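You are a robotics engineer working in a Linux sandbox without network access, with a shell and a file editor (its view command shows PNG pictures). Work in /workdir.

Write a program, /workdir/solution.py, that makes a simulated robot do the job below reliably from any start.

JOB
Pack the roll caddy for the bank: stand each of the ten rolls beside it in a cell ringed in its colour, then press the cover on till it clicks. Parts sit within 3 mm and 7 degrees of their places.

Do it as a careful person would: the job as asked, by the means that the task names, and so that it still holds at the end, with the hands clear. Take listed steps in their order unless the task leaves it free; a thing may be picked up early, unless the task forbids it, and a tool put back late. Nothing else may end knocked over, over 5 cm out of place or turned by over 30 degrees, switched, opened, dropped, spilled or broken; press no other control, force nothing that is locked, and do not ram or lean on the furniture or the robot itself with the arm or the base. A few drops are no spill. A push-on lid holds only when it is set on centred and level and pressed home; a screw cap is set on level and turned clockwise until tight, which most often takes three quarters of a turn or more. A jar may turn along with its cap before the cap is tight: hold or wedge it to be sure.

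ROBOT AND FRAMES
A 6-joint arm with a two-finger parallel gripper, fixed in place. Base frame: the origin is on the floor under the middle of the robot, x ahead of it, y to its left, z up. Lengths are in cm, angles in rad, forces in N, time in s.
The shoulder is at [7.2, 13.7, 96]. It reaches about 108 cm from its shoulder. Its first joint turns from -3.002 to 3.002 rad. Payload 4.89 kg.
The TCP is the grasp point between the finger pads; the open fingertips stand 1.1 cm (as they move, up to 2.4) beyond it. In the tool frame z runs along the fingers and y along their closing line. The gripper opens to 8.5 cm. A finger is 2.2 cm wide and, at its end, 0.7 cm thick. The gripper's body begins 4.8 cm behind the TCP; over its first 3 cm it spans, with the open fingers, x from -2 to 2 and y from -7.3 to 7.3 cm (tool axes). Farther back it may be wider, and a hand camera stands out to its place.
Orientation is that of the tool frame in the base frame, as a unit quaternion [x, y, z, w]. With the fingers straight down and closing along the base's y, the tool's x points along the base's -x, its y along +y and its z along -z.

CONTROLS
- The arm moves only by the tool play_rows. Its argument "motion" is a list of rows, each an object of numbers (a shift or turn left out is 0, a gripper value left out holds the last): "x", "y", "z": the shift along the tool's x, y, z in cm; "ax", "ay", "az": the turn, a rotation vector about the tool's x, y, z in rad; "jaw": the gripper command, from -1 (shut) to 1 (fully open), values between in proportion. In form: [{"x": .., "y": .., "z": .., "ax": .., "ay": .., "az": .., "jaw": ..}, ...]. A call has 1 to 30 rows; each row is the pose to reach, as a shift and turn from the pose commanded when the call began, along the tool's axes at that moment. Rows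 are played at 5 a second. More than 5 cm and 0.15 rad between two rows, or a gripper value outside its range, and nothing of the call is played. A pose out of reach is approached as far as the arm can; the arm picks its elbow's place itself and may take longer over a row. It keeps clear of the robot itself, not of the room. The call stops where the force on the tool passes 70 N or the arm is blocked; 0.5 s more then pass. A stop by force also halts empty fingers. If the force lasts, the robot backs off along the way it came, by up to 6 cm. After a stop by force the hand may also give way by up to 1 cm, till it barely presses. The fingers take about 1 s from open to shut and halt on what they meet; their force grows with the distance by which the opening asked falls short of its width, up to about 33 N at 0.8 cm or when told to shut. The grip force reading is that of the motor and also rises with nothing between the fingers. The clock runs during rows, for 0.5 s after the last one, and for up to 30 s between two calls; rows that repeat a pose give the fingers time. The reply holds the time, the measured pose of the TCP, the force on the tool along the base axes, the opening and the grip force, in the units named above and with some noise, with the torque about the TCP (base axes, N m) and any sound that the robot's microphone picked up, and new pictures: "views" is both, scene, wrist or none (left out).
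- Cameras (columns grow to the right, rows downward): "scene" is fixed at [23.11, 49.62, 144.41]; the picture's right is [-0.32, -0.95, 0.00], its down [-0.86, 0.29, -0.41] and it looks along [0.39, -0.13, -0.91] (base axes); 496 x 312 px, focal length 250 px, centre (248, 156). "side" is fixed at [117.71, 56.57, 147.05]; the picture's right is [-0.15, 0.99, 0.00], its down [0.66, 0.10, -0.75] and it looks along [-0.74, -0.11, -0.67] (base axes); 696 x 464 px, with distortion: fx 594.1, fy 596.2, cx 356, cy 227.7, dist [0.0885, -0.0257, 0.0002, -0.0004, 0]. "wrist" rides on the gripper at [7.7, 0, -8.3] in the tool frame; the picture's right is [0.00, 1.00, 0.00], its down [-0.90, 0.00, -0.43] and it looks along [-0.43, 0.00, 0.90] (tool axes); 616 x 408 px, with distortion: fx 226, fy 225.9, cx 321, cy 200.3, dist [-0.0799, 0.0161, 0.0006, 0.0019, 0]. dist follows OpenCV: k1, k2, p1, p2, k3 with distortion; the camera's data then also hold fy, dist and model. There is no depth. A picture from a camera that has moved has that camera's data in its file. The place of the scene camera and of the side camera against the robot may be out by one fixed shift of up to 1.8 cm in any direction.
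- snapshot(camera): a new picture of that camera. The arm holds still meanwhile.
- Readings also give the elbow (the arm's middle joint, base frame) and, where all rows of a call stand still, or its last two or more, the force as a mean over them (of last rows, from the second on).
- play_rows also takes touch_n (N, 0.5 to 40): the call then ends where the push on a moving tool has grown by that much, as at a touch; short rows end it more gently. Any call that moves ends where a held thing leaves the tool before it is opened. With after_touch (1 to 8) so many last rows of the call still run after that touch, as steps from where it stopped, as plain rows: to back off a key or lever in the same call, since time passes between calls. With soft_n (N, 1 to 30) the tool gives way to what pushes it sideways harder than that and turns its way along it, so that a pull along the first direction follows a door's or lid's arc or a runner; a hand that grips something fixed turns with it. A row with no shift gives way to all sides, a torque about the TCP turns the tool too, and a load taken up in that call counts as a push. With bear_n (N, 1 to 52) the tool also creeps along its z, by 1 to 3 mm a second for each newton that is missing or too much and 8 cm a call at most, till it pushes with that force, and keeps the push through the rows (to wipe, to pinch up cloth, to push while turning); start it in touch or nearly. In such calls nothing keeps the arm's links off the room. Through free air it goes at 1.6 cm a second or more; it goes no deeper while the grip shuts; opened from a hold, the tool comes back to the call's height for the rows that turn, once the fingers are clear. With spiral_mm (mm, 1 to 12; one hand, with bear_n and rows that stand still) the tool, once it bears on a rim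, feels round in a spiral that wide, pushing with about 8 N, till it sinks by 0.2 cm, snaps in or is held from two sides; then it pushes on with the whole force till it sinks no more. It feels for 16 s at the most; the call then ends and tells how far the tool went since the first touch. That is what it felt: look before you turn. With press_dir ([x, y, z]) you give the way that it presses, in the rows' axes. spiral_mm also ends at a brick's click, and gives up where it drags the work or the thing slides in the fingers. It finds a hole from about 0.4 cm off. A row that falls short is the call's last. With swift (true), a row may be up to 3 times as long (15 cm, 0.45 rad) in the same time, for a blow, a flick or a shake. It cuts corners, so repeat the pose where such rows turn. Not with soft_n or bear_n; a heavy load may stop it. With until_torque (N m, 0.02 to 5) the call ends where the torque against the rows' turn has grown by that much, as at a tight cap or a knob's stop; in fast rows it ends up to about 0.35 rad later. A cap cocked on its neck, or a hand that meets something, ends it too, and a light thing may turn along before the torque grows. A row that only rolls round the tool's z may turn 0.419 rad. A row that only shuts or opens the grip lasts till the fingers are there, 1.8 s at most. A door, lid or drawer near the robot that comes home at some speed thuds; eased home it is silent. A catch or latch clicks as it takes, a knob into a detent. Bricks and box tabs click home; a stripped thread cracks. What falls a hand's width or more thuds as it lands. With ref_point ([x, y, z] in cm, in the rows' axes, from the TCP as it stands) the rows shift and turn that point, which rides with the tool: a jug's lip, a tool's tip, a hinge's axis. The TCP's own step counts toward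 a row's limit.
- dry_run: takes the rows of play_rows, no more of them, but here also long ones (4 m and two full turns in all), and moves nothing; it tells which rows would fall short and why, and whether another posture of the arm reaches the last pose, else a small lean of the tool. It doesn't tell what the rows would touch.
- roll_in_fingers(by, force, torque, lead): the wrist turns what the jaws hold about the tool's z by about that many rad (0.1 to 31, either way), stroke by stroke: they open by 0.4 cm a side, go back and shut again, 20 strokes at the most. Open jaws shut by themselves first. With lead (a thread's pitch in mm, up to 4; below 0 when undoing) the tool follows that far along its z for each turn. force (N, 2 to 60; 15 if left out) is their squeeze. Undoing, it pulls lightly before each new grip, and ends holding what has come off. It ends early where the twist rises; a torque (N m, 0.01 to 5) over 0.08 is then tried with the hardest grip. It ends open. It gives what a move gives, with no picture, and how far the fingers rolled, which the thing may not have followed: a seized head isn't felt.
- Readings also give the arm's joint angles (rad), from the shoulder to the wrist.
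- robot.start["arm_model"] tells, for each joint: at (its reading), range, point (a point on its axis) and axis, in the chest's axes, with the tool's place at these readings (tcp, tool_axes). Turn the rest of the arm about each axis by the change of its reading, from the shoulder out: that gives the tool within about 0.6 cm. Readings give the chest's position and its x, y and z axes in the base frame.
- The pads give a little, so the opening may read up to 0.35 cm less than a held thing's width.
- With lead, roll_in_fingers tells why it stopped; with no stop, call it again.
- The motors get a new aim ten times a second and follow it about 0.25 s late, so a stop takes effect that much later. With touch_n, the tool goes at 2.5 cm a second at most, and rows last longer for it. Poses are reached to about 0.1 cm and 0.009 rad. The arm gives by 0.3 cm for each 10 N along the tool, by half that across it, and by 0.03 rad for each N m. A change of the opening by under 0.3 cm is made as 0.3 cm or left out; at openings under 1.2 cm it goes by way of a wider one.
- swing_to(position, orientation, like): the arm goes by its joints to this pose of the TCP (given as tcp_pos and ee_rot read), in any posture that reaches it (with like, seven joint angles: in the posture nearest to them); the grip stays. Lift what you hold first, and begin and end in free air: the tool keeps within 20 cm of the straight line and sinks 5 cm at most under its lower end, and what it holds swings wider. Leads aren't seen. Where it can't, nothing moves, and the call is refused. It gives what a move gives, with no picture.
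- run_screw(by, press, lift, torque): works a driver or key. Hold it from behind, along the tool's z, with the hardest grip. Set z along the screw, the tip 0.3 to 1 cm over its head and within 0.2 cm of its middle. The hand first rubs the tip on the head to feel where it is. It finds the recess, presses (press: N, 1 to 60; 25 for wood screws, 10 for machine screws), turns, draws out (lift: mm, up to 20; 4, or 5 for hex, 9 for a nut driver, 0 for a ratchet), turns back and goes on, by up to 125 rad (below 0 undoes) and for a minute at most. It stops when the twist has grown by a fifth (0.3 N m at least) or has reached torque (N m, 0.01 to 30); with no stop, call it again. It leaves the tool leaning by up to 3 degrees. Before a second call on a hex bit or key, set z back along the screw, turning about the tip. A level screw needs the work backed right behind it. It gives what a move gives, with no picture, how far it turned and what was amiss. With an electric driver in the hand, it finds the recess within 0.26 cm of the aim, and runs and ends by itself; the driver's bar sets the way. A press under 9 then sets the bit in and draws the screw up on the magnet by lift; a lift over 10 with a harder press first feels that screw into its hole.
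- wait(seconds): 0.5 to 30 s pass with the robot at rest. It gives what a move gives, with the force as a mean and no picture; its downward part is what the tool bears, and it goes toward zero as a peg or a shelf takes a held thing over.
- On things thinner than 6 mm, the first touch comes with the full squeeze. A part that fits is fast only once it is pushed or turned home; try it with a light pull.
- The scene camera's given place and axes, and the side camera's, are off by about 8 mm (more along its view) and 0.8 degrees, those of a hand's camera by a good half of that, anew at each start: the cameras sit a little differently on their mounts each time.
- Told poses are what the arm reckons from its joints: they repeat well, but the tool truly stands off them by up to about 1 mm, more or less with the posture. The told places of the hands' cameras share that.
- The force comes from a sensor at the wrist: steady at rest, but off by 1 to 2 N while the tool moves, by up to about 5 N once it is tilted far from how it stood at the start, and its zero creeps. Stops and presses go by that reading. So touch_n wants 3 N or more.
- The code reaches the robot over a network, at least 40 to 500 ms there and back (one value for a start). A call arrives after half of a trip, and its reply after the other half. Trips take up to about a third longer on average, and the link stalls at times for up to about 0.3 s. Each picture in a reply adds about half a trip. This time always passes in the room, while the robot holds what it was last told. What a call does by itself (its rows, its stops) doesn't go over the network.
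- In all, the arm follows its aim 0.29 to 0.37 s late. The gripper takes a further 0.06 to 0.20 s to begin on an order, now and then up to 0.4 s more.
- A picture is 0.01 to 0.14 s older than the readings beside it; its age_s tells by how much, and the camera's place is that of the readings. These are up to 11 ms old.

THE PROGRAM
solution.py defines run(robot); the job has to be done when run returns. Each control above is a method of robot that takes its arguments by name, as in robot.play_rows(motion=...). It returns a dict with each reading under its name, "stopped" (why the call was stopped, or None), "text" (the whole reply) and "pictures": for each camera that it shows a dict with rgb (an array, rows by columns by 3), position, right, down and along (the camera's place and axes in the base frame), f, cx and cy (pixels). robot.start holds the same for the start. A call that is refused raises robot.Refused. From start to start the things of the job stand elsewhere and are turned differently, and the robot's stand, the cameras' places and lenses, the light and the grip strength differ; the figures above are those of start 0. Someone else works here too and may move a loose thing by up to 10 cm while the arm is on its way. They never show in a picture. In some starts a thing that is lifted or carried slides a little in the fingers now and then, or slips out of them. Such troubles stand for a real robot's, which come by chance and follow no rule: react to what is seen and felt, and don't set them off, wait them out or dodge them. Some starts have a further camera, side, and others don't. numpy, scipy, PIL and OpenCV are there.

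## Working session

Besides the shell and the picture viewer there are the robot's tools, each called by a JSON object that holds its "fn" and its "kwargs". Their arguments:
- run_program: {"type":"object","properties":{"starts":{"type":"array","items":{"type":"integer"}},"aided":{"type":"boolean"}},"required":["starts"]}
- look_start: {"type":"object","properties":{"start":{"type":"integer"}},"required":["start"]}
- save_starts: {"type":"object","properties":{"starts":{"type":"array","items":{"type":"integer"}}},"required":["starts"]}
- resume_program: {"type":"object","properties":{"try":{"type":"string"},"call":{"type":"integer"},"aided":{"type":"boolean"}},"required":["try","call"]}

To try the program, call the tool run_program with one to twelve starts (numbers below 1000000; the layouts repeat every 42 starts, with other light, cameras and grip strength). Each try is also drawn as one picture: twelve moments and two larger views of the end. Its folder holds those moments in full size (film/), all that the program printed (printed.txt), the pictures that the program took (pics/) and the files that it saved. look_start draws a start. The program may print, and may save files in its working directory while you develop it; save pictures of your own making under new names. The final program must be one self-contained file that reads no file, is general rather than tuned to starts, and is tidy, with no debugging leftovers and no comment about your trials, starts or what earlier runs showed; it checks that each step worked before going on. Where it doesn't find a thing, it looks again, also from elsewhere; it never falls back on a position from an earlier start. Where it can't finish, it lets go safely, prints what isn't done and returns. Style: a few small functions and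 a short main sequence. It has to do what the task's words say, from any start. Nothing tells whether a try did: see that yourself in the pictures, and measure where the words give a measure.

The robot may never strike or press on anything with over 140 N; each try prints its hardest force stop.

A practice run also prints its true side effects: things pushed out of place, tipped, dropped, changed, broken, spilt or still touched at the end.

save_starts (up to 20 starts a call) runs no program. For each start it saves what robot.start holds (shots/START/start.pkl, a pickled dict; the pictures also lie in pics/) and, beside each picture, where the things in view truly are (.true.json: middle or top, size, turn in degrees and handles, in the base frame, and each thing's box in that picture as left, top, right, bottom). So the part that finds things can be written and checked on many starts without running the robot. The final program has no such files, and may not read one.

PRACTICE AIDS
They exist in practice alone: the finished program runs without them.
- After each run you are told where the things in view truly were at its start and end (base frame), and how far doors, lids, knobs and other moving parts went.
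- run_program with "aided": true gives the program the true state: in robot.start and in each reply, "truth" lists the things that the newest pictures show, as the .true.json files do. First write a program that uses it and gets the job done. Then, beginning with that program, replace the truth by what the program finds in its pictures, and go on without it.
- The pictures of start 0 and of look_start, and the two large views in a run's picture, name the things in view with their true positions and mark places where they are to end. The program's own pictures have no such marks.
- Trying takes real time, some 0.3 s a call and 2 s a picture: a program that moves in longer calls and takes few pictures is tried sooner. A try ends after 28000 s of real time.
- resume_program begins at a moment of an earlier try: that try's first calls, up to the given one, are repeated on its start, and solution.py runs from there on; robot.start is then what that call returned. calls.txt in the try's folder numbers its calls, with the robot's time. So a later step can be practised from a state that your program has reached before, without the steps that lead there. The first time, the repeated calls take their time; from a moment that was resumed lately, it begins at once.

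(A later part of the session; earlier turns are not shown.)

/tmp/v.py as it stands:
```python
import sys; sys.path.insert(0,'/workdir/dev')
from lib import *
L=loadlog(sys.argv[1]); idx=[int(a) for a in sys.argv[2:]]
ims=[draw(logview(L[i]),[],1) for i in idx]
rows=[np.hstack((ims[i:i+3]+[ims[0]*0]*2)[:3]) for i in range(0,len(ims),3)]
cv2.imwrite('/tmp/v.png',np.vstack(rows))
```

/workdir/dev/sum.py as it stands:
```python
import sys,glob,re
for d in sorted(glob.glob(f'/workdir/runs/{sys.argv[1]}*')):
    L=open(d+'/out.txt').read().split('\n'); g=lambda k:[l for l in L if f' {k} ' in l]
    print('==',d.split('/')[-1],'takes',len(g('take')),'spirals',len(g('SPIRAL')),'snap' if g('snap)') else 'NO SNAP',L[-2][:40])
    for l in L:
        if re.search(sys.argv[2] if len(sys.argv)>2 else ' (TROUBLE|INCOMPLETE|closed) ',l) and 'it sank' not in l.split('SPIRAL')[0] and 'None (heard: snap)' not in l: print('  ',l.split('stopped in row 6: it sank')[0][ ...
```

{"fn": "run_program", "kwargs": {"starts": [160,161,162,163,164,165,166,131,133,134,136,137]}}

```text
start 160: the program ran to its end; ended at 796 s after 335 calls; force stops 0; side effects: none; picture: runs/014_start160/film.png
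truly, at the start (base frame, cm): roll caddy middle [47.3, 66.8, 77.8], turned -45.0 degrees; red coin roll middle [19.6, 90.4, 79.9], turned 47.0 degrees; red coin roll middle [32.5, 78.5, 79.9], turned 20.0 degrees; blue coin roll middle [59.3, 53.7, 77.5], turned -126.0 degrees; blue coin roll middle [56.7, 50.1, 77.5], turned -126.0 degrees; blue coin roll middle [54.1, 46.6, 77.5], turned -126.0 degrees; blue coin roll middle [51.5, 43.0, 77.5], turned -126.0 degrees; green coin roll middle [21.2, 76.8, 79.4], turned -60.0 degrees; green coin roll middle [27.4, 82.8, 79.4], turned -24.0 degrees; orange coin roll middle [27.3, 73.3, 79.6], turned 38.0 degrees; orange coin roll middle [31.7, 89.9, 79.6], turned 131.0 degrees; caddy cover middle [37.8, 58.4, 80.6], turned -42.0 degrees; roll rest middle [55.4, 48.4, 76.4], turned -36.0 degrees
truly, at the end (base frame, cm): roll caddy middle [47.3, 66.8, 77.8], turned -45.0 degrees; red coin roll middle [43.0, 74.1, 80.7], turned 32.0 degrees; red coin roll middle [40.0, 71.2, 80.7], turned 15.0 degrees; blue coin roll middle [42.9, 68.2, 80.8], turned 76.0 degrees; blue coin roll middle [48.7, 68.3, 80.8], turned 15.0 degrees; blue coin roll middle [45.9, 71.2, 80.8], turned 145.0 degrees; blue coin roll middle [45.8, 65.3, 80.8], turned 124.0 degrees; green coin roll middle [51.7, 65.5, 80.2], turned -85.0 degrees; green coin roll middle [48.8, 62.5, 80.2], turned -49.0 degrees; orange coin roll middle [51.7, 59.6, 80.4], turned 64.0 degrees; orange coin roll middle [54.7, 62.6, 80.4], turned 54.0 degrees; caddy cover middle [47.3, 66.8, 82.8], turned -45.0 degrees; nickel middle [47.4, 84.1, 76.5], turned -45.0 degrees; nickel middle [49.3, 82.2, 76.5], turned 5.0 degrees; nickel middle [51.2, 80.3, 76.5],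 turned 55.0 degrees; coin tray middle [50.6, 83.1, 77.3], turned -45.0 degrees
Looking again: the orange roll slipped out of the fingers.
Looking again: the fingers missed the blue roll.
Looking again: the fingers missed the blue roll.
Looking again: the cover slipped out of the fingers.
The caddy is packed and its cover has clicked on.

start 161: the program ran to its end; ended at 976 s after 287 calls; force stops 0; side effects: none; picture: runs/014_start161/film.png
truly, at the start (base frame, cm): roll caddy middle [50.3, 56.5, 77.8], turned -45.0 degrees; red coin roll middle [29.0, 66.7, 79.9], turned 67.0 degrees; red coin roll middle [36.3, 65.6, 79.9], turned 0.0 degrees; blue coin roll middle [64.6, 42.5, 77.5], turned -132.0 degrees; blue coin roll middle [61.7, 39.2, 77.5], turned -132.0 degrees; blue coin roll middle [58.7, 36.0, 77.5], turned -132.0 degrees; blue coin roll middle [55.7, 32.8, 77.5], turned -132.0 degrees; green coin roll middle [30.1, 77.7, 79.4], turned -54.0 degrees; green coin roll middle [40.7, 70.0, 79.4], turned 6.0 degrees; orange coin roll middle [30.5, 61.1, 79.6], turned -88.0 degrees; orange coin roll middle [33.9, 74.7, 79.6], turned 54.0 degrees; caddy cover middle [42.5, 45.3, 80.6], turned -44.0 degrees; roll rest middle [60.2, 37.6, 76.4], turned -42.0 degrees
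truly, at the end (base frame, cm): roll caddy middle [50.3, 56.5, 77.8], turned -45.0 degrees; red coin roll middle [43.0, 60.8, 80.7], turned 52.0 degrees; red coin roll middle [46.0, 63.8, 80.7], turned -5.0 degrees; blue coin roll middle [51.7, 58.0, 80.8], turned 16.0 degrees; blue coin roll middle [46.0, 57.9, 80.8], turned -35.0 degrees; blue coin roll middle [48.8, 60.9, 80.8], turned -46.0 degrees; blue coin roll middle [48.8, 55.0, 80.8], turned 15.0 degrees; green coin roll middle [54.7, 55.1, 80.2], turned -122.0 degrees; green coin roll middle [51.8, 52.1, 80.2], turned -9.0 degrees; orange coin roll middle [57.6, 52.2, 80.4], turned -143.0 degrees; orange coin roll middle [54.6, 49.2, 80.4], turned -10.0 degrees; caddy cover middle [50.3, 56.5, 82.8], turned -45.0 degrees; nickel middle [50.9, 73.5, 76.5], turned -45.0 degrees; nickel middle [52.8, 71.6, 76.5], turned 5.0 degrees; coin tray middle [54.1, 72.5, 77.3], turned -45.0 degrees; nickel middle [52.9, 75.5, 76.5], turned 105.0 degrees
Looking again: the green roll slipped out of the fingers.
The caddy is packed and its cover has clicked on.

start 162: the program ran to its end; ended at 710 s after 240 calls; force stops 0; side effects: none; picture: runs/014_start162/film.png
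truly, at the start (base frame, cm): roll caddy middle [55.6, 73.0, 77.8], turned -41.0 degrees; red coin roll middle [32.7, 85.6, 79.9], turned -135.0 degrees; red coin roll middle [39.3, 79.5, 79.9], turned -4.0 degrees; blue coin roll middle [68.6, 57.6, 77.5], turned -133.0 degrees; blue coin roll middle [65.6, 54.3, 77.5], turned -133.0 degrees; blue coin roll middle [62.6, 51.1, 77.5], turned -133.0 degrees; blue coin roll middle [59.7, 47.9, 77.5], turned -133.0 degrees; green coin roll middle [25.8, 83.9, 79.4], turned 161.0 degrees; green coin roll middle [38.1, 84.4, 79.4], turned -48.0 degrees; orange coin roll middle [33.1, 76.6, 79.6], turned 170.0 degrees; orange coin roll middle [24.6, 92.6, 79.6], turned 128.0 degrees; caddy cover middle [45.7, 64.8, 80.6], turned -43.0 degrees
truly, at the end (base frame, cm): roll caddy middle [55.6, 73.0, 77.8], turned -41.0 degrees; red coin roll middle [48.1, 76.8, 80.7], turned -146.0 degrees; red coin roll middle [50.9, 80.0, 80.7], turned -5.0 degrees; blue coin roll middle [54.2, 71.5, 80.8], turned 10.0 degrees; blue coin roll middle [53.9, 77.3, 80.8], turned 48.0 degrees; blue coin roll middle [51.2, 74.1, 80.8], turned 139.0 degrees; blue coin roll middle [57.0, 74.5, 80.8], turned 20.0 degrees; green coin roll middle [57.4, 68.7, 80.2], turned 139.0 degrees; green coin roll middle [60.2, 71.9, 80.2], turned -89.0 degrees; orange coin roll middle [63.2, 69.1, 80.4], turned -161.0 degrees; orange coin roll middle [60.5, 66.1, 80.4], turned 47.0 degrees; caddy cover middle [55.6, 73.0, 82.8], turned -41.0 degrees; nickel middle [54.4, 91.2, 76.5], turned -45.0 degrees; nickel middle [56.4, 89.3, 76.5], turned 5.0 degrees; nickel middle [58.3, 87.4, 76.5], turned 55.0 degrees; coin tray middle [57.6, 90.2, 77.3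], turned -45.0 degrees
The caddy is packed and its cover has clicked on.

start 163: the program ran to its end; ended at 1333 s after 328 calls; force stops 0; side effects: none; picture: runs/014_start163/film.png
truly, at the start (base frame, cm): roll caddy middle [58.3, 61.0, 77.8], turned -49.0 degrees; red coin roll middle [39.2, 64.8, 79.9], turned 1.0 degrees; red coin roll middle [45.5, 73.0, 79.9], turned -4.0 degrees; blue coin roll middle [70.9, 45.9, 77.5], turned -131.0 degrees; blue coin roll middle [68.0, 42.6, 77.5], turned -131.0 degrees; blue coin roll middle [65.1, 39.3, 77.5], turned -131.0 degrees; blue coin roll middle [62.2, 36.0, 77.5], turned -131.0 degrees; green coin roll middle [39.9, 77.7, 79.4], turned -34.0 degrees; green coin roll middle [51.1, 77.8, 79.4], turned -123.0 degrees; orange coin roll middle [32.4, 72.4, 79.6], turned 13.0 degrees; orange coin roll middle [45.9, 80.3, 79.6], turned -175.0 degrees; caddy cover middle [48.8, 53.6, 80.6], turned -45.0 degrees; roll rest middle [66.6, 40.9, 76.4], turned -41.0 degrees
truly, at the end (base frame, cm): roll caddy middle [58.3, 61.0, 77.8], turned -49.0 degrees; red coin roll middle [39.2, 64.8, 79.9], turned 1.0 degrees; red coin roll middle [51.4, 65.9, 80.7], turned -3.0 degrees; blue coin roll middle [70.9, 45.9, 77.5], turned -131.0 degrees; blue coin roll middle [68.0, 42.6, 77.5], turned -131.0 degrees; blue coin roll middle [65.1, 39.3, 77.5], turned -131.0 degrees; blue coin roll middle [62.2, 36.0, 77.5], turned -131.0 degrees; green coin roll middle [39.9, 77.7, 79.4], turned -34.0 degrees; green coin roll middle [51.1, 77.8, 79.4], turned -123.0 degrees; orange coin roll middle [32.4, 72.4, 79.6], turned 13.0 degrees; orange coin roll middle [45.9, 80.3, 79.6], turned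 -175.0 degrees; caddy cover middle [48.8, 53.6, 80.6], turned -45.0 degrees; nickel middle [58.0, 80.6, 76.5], turned -45.0 degrees; nickel middle [59.9, 78.7, 76.5], turned 5.0 degrees; nickel middle [59.9, 82.6, 76.5], turned 105.0 degrees; coin tray middle [61.1, 79.6, 77.3], turned -45.0 degrees
Looking again: no roll was found that the hand can take.
Looking again: no roll was found that the hand can take.
Looking again: no roll was found that the hand can take.
Looking again: no roll was found that the hand can take.
Looking again: the caddy or its cover is not clear in the pictures.
Looking again: the caddy or its cover is not clear in the pictures.
Looking again: the caddy or its cover is not clear in the pictures.
Looking again: the caddy or its cover is not clear in the pictures.
Looking again: the caddy or its cover is not clear in the pictures.
Looking again: the caddy or its cover is not clear in the pictures.
Looking again: the caddy or its cover is not clear in the pictures.
Looking again: the caddy or its cover is not clear in the pictures.
Looking again: the caddy or its cover is not clear in the pictures.
Looking again: the caddy or its cover is not clear in the pictures.
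Looking again: the caddy or its cover is not clear in the pictures.
Looking again: the caddy or its cover is not clear in the pictures.
Not done: 2 of 10 rolls were seen in their cells, and the cover not closed.

start 164: the program ran to its end; ended at 563 s after 236 calls; force stops 0; side effects: none; picture: runs/014_start164/film.png
truly, at the start (base frame, cm): roll caddy middle [51.8, 57.4, 77.8], turned -45.0 degrees; red coin roll middle [29.9, 70.9, 79.9], turned 24.0 degrees; red coin roll middle [38.8, 65.2, 79.9], turned 0.0 degrees; blue coin roll middle [62.6, 43.2, 77.5], turned -123.0 degrees; blue coin roll middle [60.3, 39.5, 77.5], turned -123.0 degrees; blue coin roll middle [57.9, 35.8, 77.5], turned -123.0 degrees; blue coin roll middle [55.5, 32.1, 77.5], turned -123.0 degrees; green coin roll middle [20.8, 61.8, 79.4], turned 139.0 degrees; green coin roll middle [37.1, 71.3, 79.4], turned 180.0 degrees; orange coin roll middle [29.9, 64.2, 79.6], turned 70.0 degrees; orange coin roll middle [24.7, 73.1, 79.6], turned 158.0 degrees; caddy cover middle [41.2, 46.9, 80.6], turned -41.0 degrees; roll rest middle [59.1, 37.6, 76.4], turned -33.0 degrees; pen middle [74.2, 48.8, 76.5], turned -25.0 degrees
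truly, at the end (base frame, cm): roll caddy middle [51.8, 57.4, 77.8], turned -45.0 degrees; red coin roll middle [44.5, 61.7, 80.7], turned 4.0 degrees; red coin roll middle [47.5, 64.8, 80.7], turned -5.0 degrees; blue coin roll middle [53.3, 58.8, 80.8], turned 15.0 degrees; blue coin roll middle [50.3, 61.8, 80.8], turned -44.0 degrees; blue coin roll middle [47.3, 58.8, 80.8], turned -35.0 degrees; blue coin roll middle [50.3, 55.9, 80.8], turned 16.0 degrees; green coin roll middle [56.2, 55.9, 80.2], turned 114.0 degrees; green coin roll middle [53.2, 53.0, 80.2], turned 154.0 degrees; orange coin roll middle [59.1, 53.1, 80.4], turned 15.0 degrees; orange coin roll middle [56.1, 50.1, 80.4], turned 83.0 degrees; caddy cover middle [51.8, 57.4, 82.8], turned -45.0 degrees; nickel middle [50.9, 73.5, 76.5], turned -45.0 degrees; nickel middle [52.8, 71.6, 76.5], turned 5.0 degrees; nickel middle [52.9, 75.5, 76.5], turned 105.0 degrees; coin tray middle [54.1, 72.5, 77.3], turned -45.0 degrees
The caddy is packed and its cover has clicked on.

start 165: the program ran to its end; ended at 628 s after 239 calls; force stops 0; side effects: none; picture: runs/014_start165/film.png
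truly, at the start (base frame, cm): roll caddy middle [48.2, 61.0, 77.8], turned -45.0 degrees; red coin roll middle [29.7, 71.4, 79.9], turned 86.0 degrees; red coin roll middle [31.9, 62.6, 79.9], turned -24.0 degrees; blue coin roll middle [63.0, 46.7, 77.5], turned -137.0 degrees; blue coin roll middle [59.8, 43.7, 77.5], turned -137.0 degrees; blue coin roll middle [56.6, 40.7, 77.5], turned -137.0 degrees; blue coin roll middle [53.4, 37.7, 77.5], turned -137.0 degrees; green coin roll middle [18.8, 67.4, 79.4], turned 0.0 degrees; green coin roll middle [35.8, 70.7, 79.4], turned -59.0 degrees; orange coin roll middle [24.4, 60.3, 79.6], turned 54.0 degrees; orange coin roll middle [27.6, 66.0, 79.6], turned 18.0 degrees; caddy cover middle [39.4, 50.3, 80.6], turned -40.0 degrees; roll rest middle [58.2, 42.2, 76.4], turned -47.0 degrees; nickel middle [51.2, 73.3, 76.5], turned 55.0 degrees; nickel middle [49.3, 75.2, 76.5], turned 5.0 degrees; index card middle [61.2, 62.6, 76.0], turned -45.0 degrees
truly, at the end (base frame, cm): roll caddy middle [48.2, 61.0, 77.8], turned -45.0 degrees; red coin roll middle [41.0, 65.3, 80.7], turned 81.0 degrees; red coin roll middle [43.9, 68.3, 80.7], turned -59.0 degrees; blue coin roll middle [46.8, 65.3, 80.8], turned 75.0 degrees; blue coin roll middle [46.8, 59.5, 80.8], turned 125.0 degrees; blue coin roll middle [49.8, 62.4, 80.8], turned 125.0 degrees; blue coin roll middle [43.8, 62.3, 80.8], turned 75.0 degrees; green coin roll middle [49.7, 56.6, 80.2], turned -24.0 degrees; green coin roll middle [52.7, 59.6, 80.2], turned -66.0 degrees; orange coin roll middle [52.6, 53.7, 80.4], turned -11.0 degrees; orange coin roll middle [55.6, 56.7, 80.4], turned -38.0 degrees; caddy cover middle [48.2, 61.0, 82.8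], turned -45.0 degrees; nickel middle [47.4, 77.1, 76.5], turned -45.0 degrees; nickel middle [49.3, 75.2, 76.5], turned 5.0 degrees; coin tray middle [50.6, 76.0, 77.3], turned -45.0 degrees; nickel middle [51.2, 73.3, 76.5], turned 55.0 degrees
The caddy is packed and its cover has clicked on.

start 166: the program ran to its end; ended at 568 s after 238 calls; force stops 0; side effects: none; picture: runs/014_start166/film.png
truly, at the start (base frame, cm): roll caddy middle [53.7, 61.3, 77.8], turned -50.0 degrees; red coin roll middle [34.6, 80.8, 79.9], turned 141.0 degrees; red coin roll middle [40.1, 70.0, 79.9], turned -114.0 degrees; blue coin roll middle [70.8, 46.2, 77.5], turned -132.0 degrees; blue coin roll middle [67.9, 42.9, 77.5], turned -132.0 degrees; blue coin roll middle [65.0, 39.6, 77.5], turned -132.0 degrees; blue coin roll middle [62.1, 36.3, 77.5], turned -132.0 degrees; green coin roll middle [26.8, 76.0, 79.4], turned 160.0 degrees; green coin roll middle [42.8, 76.5, 79.4], turned -97.0 degrees; orange coin roll middle [30.6, 67.6, 79.6], turned 121.0 degrees; orange coin roll middle [38.8, 82.5, 79.6], turned 53.0 degrees; caddy cover middle [44.8, 51.5, 80.6], turned -48.0 degrees; roll rest middle [66.5, 41.2, 76.4], turned -42.0 degrees; pen middle [77.8, 52.4, 76.5], turned -25.0 degrees
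truly, at the end (base frame, cm): roll caddy middle [53.7, 61.3, 77.8], turned -50.0 degrees; red coin roll middle [50.0, 69.0, 80.7], turned 132.0 degrees; red coin roll middle [46.8, 66.2, 80.7], turned -113.0 degrees; blue coin roll middle [55.4, 62.7, 80.8], turned 132.0 degrees; blue coin roll middle [49.5, 63.0, 80.8], turned 71.0 degrees; blue coin roll middle [52.1, 59.9, 80.8], turned 121.0 degrees; blue coin roll middle [52.6, 65.7, 80.8], turned 71.0 degrees; green coin roll middle [54.7, 56.8, 80.2], turned 131.0 degrees; green coin roll middle [57.9, 59.5, 80.2], turned -117.0 degrees; orange coin roll middle [57.5, 53.7, 80.4], turned 51.0 degrees; orange coin roll middle [60.5, 56.4, 80.4], turned 74.0 degrees; caddy cover middle [53.7, 61.3, 82.8], turned -49.0 degrees; nickel middle [54.4, 77.1, 76.5], turned -45.0 degrees; nickel middle [56.3, 75.2, 76.5], turned 5.0 degrees; nickel middle [56.4, 79.1, 76.5], turned 105.0 degrees; coin tray middle [57.6, 76.0, 77.3], turned -45.0 degrees
The caddy is packed and its cover has clicked on.

start 131: the program ran to its end; ended at 597 s after 256 calls; force stops 0; side effects: none; picture: runs/014_start131/film.png
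truly, at the start (base frame, cm): roll caddy middle [61.0, 61.6, 77.8], turned -44.0 degrees; red coin roll middle [39.8, 68.5, 79.9], turned 8.0 degrees; red coin roll middle [40.4, 57.2, 79.9], turned 71.0 degrees; blue coin roll middle [75.4, 47.3, 77.5], turned -133.0 degrees; blue coin roll middle [72.4, 44.1, 77.5], turned -133.0 degrees; blue coin roll middle [69.4, 40.9, 77.5], turned -133.0 degrees; blue coin roll middle [66.4, 37.7, 77.5], turned -133.0 degrees; green coin roll middle [44.2, 75.1, 79.4], turned -78.0 degrees; green coin roll middle [53.7, 74.5, 79.4], turned -86.0 degrees; orange coin roll middle [36.9, 63.2, 79.6], turned -141.0 degrees; orange coin roll middle [48.8, 78.0, 79.6], turned 7.0 degrees; caddy cover middle [53.0, 49.2, 80.6], turned -49.0 degrees
truly, at the end (base frame, cm): roll caddy middle [61.0, 61.6, 77.8], turned -44.0 degrees; red coin roll middle [56.6, 68.8, 80.7], turned 4.0 degrees; red coin roll middle [53.6, 65.7, 80.7], turned 78.0 degrees; blue coin roll middle [62.5, 63.1, 80.8], turned 56.0 degrees; blue coin roll middle [59.4, 65.9, 80.8], turned 96.0 degrees; blue coin roll middle [59.5, 60.1, 80.8], turned 16.0 degrees; blue coin roll middle [56.6, 62.9, 80.8], turned -34.0 degrees; green coin roll middle [62.6, 57.3, 80.2], turned -96.0 degrees; green coin roll middle [65.5, 60.3, 80.2], turned -100.0 degrees; orange coin roll middle [68.5, 57.4, 80.4], turned 175.0 degrees; orange coin roll middle [65.6, 54.4, 80.4], turned -58.0 degrees; caddy cover middle [61.0, 61.6, 82.8], turned -44.0 degrees; nickel middle [61.5, 77.1, 76.5], turned -45.0 degrees; nickel middle [63.4, 75.2, 76.5], turned 5.0 degrees; nickel middle [63.5, 79.1, 76.5], turned 105.0 degrees; coin tray middle [64.7, 76.0, 77.3],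 turned -45.0 degrees
The caddy is packed and its cover has clicked on.

start 133: the program ran to its end; ended at 567 s after 238 calls; force stops 0; side effects: none; picture: runs/014_start133/film.png
truly, at the start (base frame, cm): roll caddy middle [55.3, 52.4, 77.8], turned -46.0 degrees; red coin roll middle [29.4, 63.2, 79.9], turned 140.0 degrees; red coin roll middle [40.5, 61.1, 79.9], turned 2.0 degrees; blue coin roll middle [65.6, 37.4, 77.5], turned -135.0 degrees; blue coin roll middle [62.5, 34.3, 77.5], turned -135.0 degrees; blue coin roll middle [59.4, 31.2, 77.5], turned -135.0 degrees; blue coin roll middle [56.3, 28.0, 77.5], turned -135.0 degrees; green coin roll middle [30.1, 51.9, 79.4], turned 153.0 degrees; green coin roll middle [47.7, 65.0, 79.4], turned -92.0 degrees; orange coin roll middle [35.1, 55.3, 79.6], turned 66.0 degrees; orange coin roll middle [42.6, 72.0, 79.6], turned 0.0 degrees; caddy cover middle [44.5, 44.7, 80.6], turned -46.0 degrees
truly, at the end (base frame, cm): roll caddy middle [55.3, 52.4, 77.8], turned -46.0 degrees; red coin roll middle [48.1, 56.8, 80.7], turned 125.0 degrees; red coin roll middle [51.1, 59.8, 80.7], turned -3.0 degrees; blue coin roll middle [51.0, 53.9, 80.8], turned -36.0 degrees; blue coin roll middle [56.8, 53.9, 80.8], turned 144.0 degrees; blue coin roll middle [54.0, 56.9, 80.8], turned 74.0 degrees; blue coin roll middle [53.8, 51.0, 80.8], turned 14.0 degrees; green coin roll middle [56.8, 48.0, 80.2], turned 141.0 degrees; green coin roll middle [59.8, 51.0, 80.2], turned -108.0 degrees; orange coin roll middle [62.7, 48.1, 80.4], turned -30.0 degrees; orange coin roll middle [59.6, 45.1, 80.4], turned -56.0 degrees; caddy cover middle [55.3, 52.4, 82.8], turned -46.0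 degrees; nickel middle [54.4, 70.0, 76.5], turned -45.0 degrees; nickel middle [56.4, 68.1, 76.5], turned 5.0 degrees; nickel middle [56.4, 72.0, 76.5], turned 105.0 degrees; coin tray middle [57.6, 68.9, 77.3], turned -45.0 degrees
The caddy is packed and its cover has clicked on.

start 134: the program ran to its end; ended at 708 s after 237 calls; force stops 0; side effects: none; picture: runs/014_start134/film.png
truly, at the start (base frame, cm): roll caddy middle [58.7, 62.4, 77.8], turned 133.0 degrees; red coin roll middle [41.8, 75.4, 79.9], turned -44.0 degrees; red coin roll middle [45.3, 69.4, 79.9], turned -108.0 degrees; blue coin roll middle [75.0, 50.2, 77.5], turned -141.0 degrees; blue coin roll middle [71.6, 47.4, 77.5], turned -141.0 degrees; blue coin roll middle [68.2, 44.6, 77.5], turned -141.0 degrees; blue coin roll middle [64.8, 41.8, 77.5], turned -141.0 degrees; green coin roll middle [32.2, 82.3, 79.4], turned 92.0 degrees; green coin roll middle [48.0, 78.2, 79.4], turned -70.0 degrees; orange coin roll middle [35.4, 72.1, 79.6], turned 67.0 degrees; orange coin roll middle [42.6, 84.7, 79.6], turned -179.0 degrees; caddy cover middle [47.3, 55.0, 80.6], turned -50.0 degrees
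truly, at the end (base frame, cm): roll caddy middle [58.7, 62.4, 77.8], turned 133.0 degrees; red coin roll middle [62.8, 55.1, 80.7], turned -70.0 degrees; red coin roll middle [65.8, 58.0, 80.7], turned -124.0 degrees; blue coin roll middle [57.1, 61.1, 80.8], turned 104.0 degrees; blue coin roll middle [62.9, 60.9, 80.8], turned 14.0 degrees; blue coin roll middle [59.9, 58.0, 80.8], turned 124.0 degrees; blue coin roll middle [60.2, 63.8, 80.8], turned 34.0 degrees; green coin roll middle [57.4, 66.9, 80.2], turned 76.0 degrees; green coin roll middle [54.4, 64.0, 80.2], turned -76.0 degrees; orange coin roll middle [54.6, 69.9, 80.4], turned 91.0 degrees; orange coin roll middle [51.5, 66.9, 80.4], turned -135.0 degrees; caddy cover middle [58.7, 62.4, 82.8], turned -46.0 degrees; nickel middle [58.0, 80.6, 76.5], turned -45.0 degrees; nickel middle [59.9, 78.7, 76.5], turned 5.0 degrees; coin tray middle [61.2, 79.5, 77.3], turned -45.0 degrees; nickel middle [60.0, 82.6, 76.5], turned 105.0 degrees
The caddy is packed and its cover has clicked on.

start 136: the program ran to its end; ended at 555 s after 237 calls; force stops 0; side effects: none; picture: runs/014_start136/film.png
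truly, at the start (base frame, cm): roll caddy middle [51.7, 57.4, 77.8], turned -45.0 degrees; red coin roll middle [30.3, 66.8, 79.9], turned -29.0 degrees; red coin roll middle [34.9, 65.4, 79.9], turned -13.0 degrees; blue coin roll middle [64.7, 43.4, 77.5], turned -139.0 degrees; blue coin roll middle [61.4, 40.6, 77.5], turned -139.0 degrees; blue coin roll middle [58.0, 37.7, 77.5], turned -139.0 degrees; blue coin roll middle [54.7, 34.8, 77.5], turned -139.0 degrees; green coin roll middle [27.3, 57.9, 79.4], turned -142.0 degrees; green coin roll middle [40.1, 73.4, 79.4], turned -104.0 degrees; orange coin roll middle [31.5, 61.0, 79.6], turned -44.0 degrees; orange coin roll middle [31.9, 73.7, 79.6], turned -153.0 degrees; caddy cover middle [41.8, 48.0, 80.6], turned -34.0 degrees; roll rest middle [59.7, 39.1, 76.4], turned -49.0 degrees
truly, at the end (base frame, cm): roll caddy middle [51.7, 57.4, 77.8], turned -45.0 degrees; red coin roll middle [44.5, 61.8, 80.7], turned -45.0 degrees; red coin roll middle [47.4, 64.7, 80.7], turned 2.0 degrees; blue coin roll middle [47.3, 58.8, 80.8], turned -36.0 degrees; blue coin roll middle [50.4, 61.8, 80.8], turned -45.0 degrees; blue coin roll middle [53.2, 58.9, 80.8], turned 15.0 degrees; blue coin roll middle [50.2, 55.9, 80.8], turned 14.0 degrees; green coin roll middle [56.1, 56.1, 80.2], turned -166.0 degrees; green coin roll middle [53.2, 53.1, 80.2], turned -130.0 degrees; orange coin roll middle [56.1, 50.1, 80.4], turned -118.0 degrees; orange coin roll middle [59.1, 53.1, 80.4], turned -128.0 degrees; caddy cover middle [51.7, 57.4, 82.8], turned -45.0 degrees; nickel middle [50.9, 73.6, 76.5], turned -45.0 degrees; nickel middle [52.8, 71.7, 76.5], turned 5.0 degrees; nickel middle [52.9, 75.5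, 76.5], turned 105.0 degrees; coin tray middle [54.1, 72.5, 77.3], turned -45.0 degrees
The caddy is packed and its cover has clicked on.

start 137: the program ran to its end; ended at 625 s after 239 calls; force stops 0; side effects: none; picture: runs/014_start137/film.png
truly, at the start (base frame, cm): roll caddy middle [55.3, 75.1, 77.8], turned -45.0 degrees; red coin roll middle [31.6, 82.7, 79.9], turned -79.0 degrees; red coin roll middle [36.8, 84.6, 79.9], turned -10.0 degrees; blue coin roll middle [67.9, 59.3, 77.5], turned -144.0 degrees; blue coin roll middle [64.4, 56.7, 77.5], turned -144.0 degrees; blue coin roll middle [60.8, 54.1, 77.5], turned -144.0 degrees; blue coin roll middle [57.3, 51.5, 77.5], turned -144.0 degrees; green coin roll middle [26.3, 84.2, 79.4], turned 21.0 degrees; green coin roll middle [44.6, 84.5, 79.4], turned -125.0 degrees; orange coin roll middle [36.3, 76.8, 79.6], turned 30.0 degrees; orange coin roll middle [44.5, 91.2, 79.6], turned -133.0 degrees; caddy cover middle [44.4, 64.1, 80.6], turned -44.0 degrees
truly, at the end (base frame, cm): roll caddy middle [55.3, 75.1, 77.8], turned -45.0 degrees; red coin roll middle [48.1, 79.5, 80.7], turned -84.0 degrees; red coin roll middle [51.1, 82.4, 80.7], turned -15.0 degrees; blue coin roll middle [50.9, 76.6, 80.8], turned 74.0 degrees; blue coin roll middle [56.7, 76.6, 80.8], turned 14.0 degrees; blue coin roll middle [53.8, 73.6, 80.8], turned 124.0 degrees; blue coin roll middle [53.9, 79.5, 80.8], turned 44.0 degrees; green coin roll middle [56.7, 70.7, 80.2], turned 26.0 degrees; green coin roll middle [59.6, 73.7, 80.2], turned -140.0 degrees; orange coin roll middle [59.6, 67.7, 80.4], turned -16.0 degrees; orange coin roll middle [62.5, 70.8, 80.4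], turned -88.0 degrees; caddy cover middle [55.3, 75.1, 82.8], turned -45.0 degrees; nickel middle [54.4, 91.2, 76.5], turned -45.0 degrees; nickel middle [56.4, 89.3, 76.5], turned 5.0 degrees; nickel middle [58.3, 87.4, 76.5], turned 55.0 degrees; coin tray middle [57.6, 90.2, 77.3], turned -45.0 degrees
The caddy is packed and its cover has clicked on.
```

```bash
cd /workdir; python dev/sum.py 014 | cut -c1-130 | grep -v -E "closed" | awk 'NR<=60' | grep -v "start163" | head -40; head -32 runs/014_start163/out.txt | cut -c1-230; python /tmp/v.py 014_start163 0 1 2 3 4 5
```

```text
== 014_start131 takes 12 spirals 0 snap 596 v65 c256 END 876.73
== 014_start133 takes 11 spirals 0 snap 567 v61 c238 END 841.01
== 014_start134 takes 11 spirals 0 snap 708 v61 c237 END 1152.39
== 014_start136 takes 11 spirals 1 snap 555 v61 c237 END 938.76
== 014_start137 takes 11 spirals 0 snap 624 v61 c239 END 1017.60
== 014_start160 takes 17 spirals 0 snap 796 v85 c335 END 1133.16
   146 v17 c58 TROUBLE the orange roll slipped out of the fingers
   356 v41 c149 TROUBLE the fingers missed the blue roll
   502 v55 c209 TROUBLE the fingers missed the blue roll
   746 v77 c308 TROUBLE the cover slipped out of the fingers
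== 014_start161 takes 12 spirals 0 snap 975 v83 c287 END 1532.14
   41 v6 c14 INCOMPLETE (9 0)
   131 v14 c40 INCOMPLETE (8 1)
   192 v18 c52 TROUBLE the green roll slipped out of the fingers
   203 v21 c58 INCOMPLETE (8 1)
   304 v29 c83 INCOMPLETE (7 2)
   390 v37 c108 INCOMPLETE (6 3)
   532 v50 c152 INCOMPLETE (4 5)
== 014_start162 takes 11 spirals 1 snap 709 v61 c240 END 956.01
   36 v6 c14 INCOMPLETE (1 1)
   69 v9 c20 INCOMPLETE (1 1)
   108 v12 c26 INCOMPLETE (1 1)
   173 v17 c45 INCOMPLETE (0 2)
   202 v20 c51 INCOMPLETE (0 2)
   241 v23 c57 INCOMPLETE (0 2)
   241 v23 c57 TROUBLE no roll was found that the hand can take
   280 v26 c63 INCOMPLETE (0 2)
   309 v29 c69 INCOMPLETE (0 2)
   348 v32 c75 INCOMPLETE (0 2)
   348 v32 c75 TROUBLE no roll was found that the hand can take
   387 v35 c81 INCOMPLETE (0 2)
   413 v38 c87 INCOMPLETE (0 2)
   453 v41 c93 INCOMPLETE (0 2)
   453 v41 c93 TROUBLE no roll was found that the hand can take
   491 v44 c99 INCOMPLETE (0 2)
   519 v47 c105 INCOMPLETE (0 2)
   558 v50 c111 INCOMPLETE (0 2)
   558 v50 c111 TROUBLE no roll was found that the hand can take
   606 v56 c123 INCOMPLETE None
   645 v59 c129 INCOMPLETE None
36 v6 c14 caddy S0.86[58.36 60.97 79.63]
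36 v6 c14 cover S0.45[75.43 75.77 76.29]
36 v6 c14 sunk green [0. 0. 0. 0. 0. 0. 0. 0. 0. 0.]
36 v6 c14 found green ()
36 v6 c14 sunk orange [-0.06 -0.09  0.   -0.01  0.    0.    0.04 -0.05 -0.16 -0.27]
36 v6 c14 found orange ((0.15 0.21 -[61.8  36.22 77.49]) (0.22 0.28 |[68.97 41.67 79.63]) (0.24 0.28 -[65.61 38.9  77.52]) (0.19 0.26 |[63.91 40.8  79.63]) (0.13 0.28 |[66.46 43.8  79.63]) (0.10 0.27 -[63.08 75.35 77.62]) (0.10 0.
36 v6 c14 sunk red [0.02 0.27 0.   0.18 0.   0.08 0.   0.05 0.07 0.12]
36 v6 c14 found red ((0.62 0.76 |[45.53 72.98 79.93]) (0.60 0.69 |[39.21 64.71 79.93]) (0.38 0.35 -[103.03  72.48  77.2 ]) (0.36 0.23 -[63.69 33.09 77.2 ]) (0.30 0.25 -[74.83 82.99 77.4 ]) (0.28 0.24 -[77.11 84.85 77.06]) (0.27 0.
36 v6 c14 sunk blue [0. 0. 0. 0. 0. 0. 0. 0. 0. 0.]
36 v6 c14 found blue ()
36 v6 c14 INCOMPLETE (1 1)
69 v9 c20 caddy S0.80[58.34 60.97 79.63]
69 v9 c20 cover S0.27[76.24 75.53 76.03]
69 v9 c20 INCOMPLETE (1 1)
108 v12 c26 caddy S0.82[58.35 60.97 79.63]
108 v12 c26 cover S0.28[76.23 75.71 76.03]
108 v12 c26 INCOMPLETE (1 1)
141 v13 c28 take red roll S0.73[45.48 72.96 79.93] [45.53 72.98 79.93]
148 v13 c31 gripped 2.05 33.60 (0.70 -0.60 0.70)
151 v14 c34 grip red roll S0.81[51.41 65.82 91.06] S0.81[51.33 65.73 91.28] [51.42 65.79 91.04]
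151 v14 c34 steady
151 v14 c34 lineup S0.91[58.3  60.98 79.65] [58.36 60.97 79.63]
162 v14 c37 lowered [0.01 0.05 0.02] (0.10 -0.20 0.90)
173 v17 c45 caddy S0.81[58.34 60.96 79.63]
173 v17 c45 cover S0.46[75.32 75.75 76.29]
173 v17 c45 sunk green [0. 0. 0. 0. 0. 0. 0. 0. 0. 0.]
173 v17 c45 found green ()
173 v17 c45 sunk orange [-0.11 -0.12  0.   -0.02  0.   -0.02  0.04 -0.07 -0.15 -0.23]
173 v17 c45 found orange ((0.26 0.26 -[61.8  36.03 77.35]) (0.27 0.28 |[69.05 41.55 79.63]) (0.17 0.27 |[64.43 40.09 79.63]) (0.13 0.29 -[66.44 38.18 77.29]) (0.13 0.28 |[66.48 43.78 79.63]) (0.12 0.21 -[62.99 75.27 77.33]) (0.06 
173 v17 c45 sunk red [0.8  0.2  0.01 0.17 0.   0.09 0.   0.04 0.07 0.08]
173 v17 c45 sunk blue [0. 0. 0. 0. 0. 0. 0. 0. 0. 0.]
173 v17 c45 found blue ()
```

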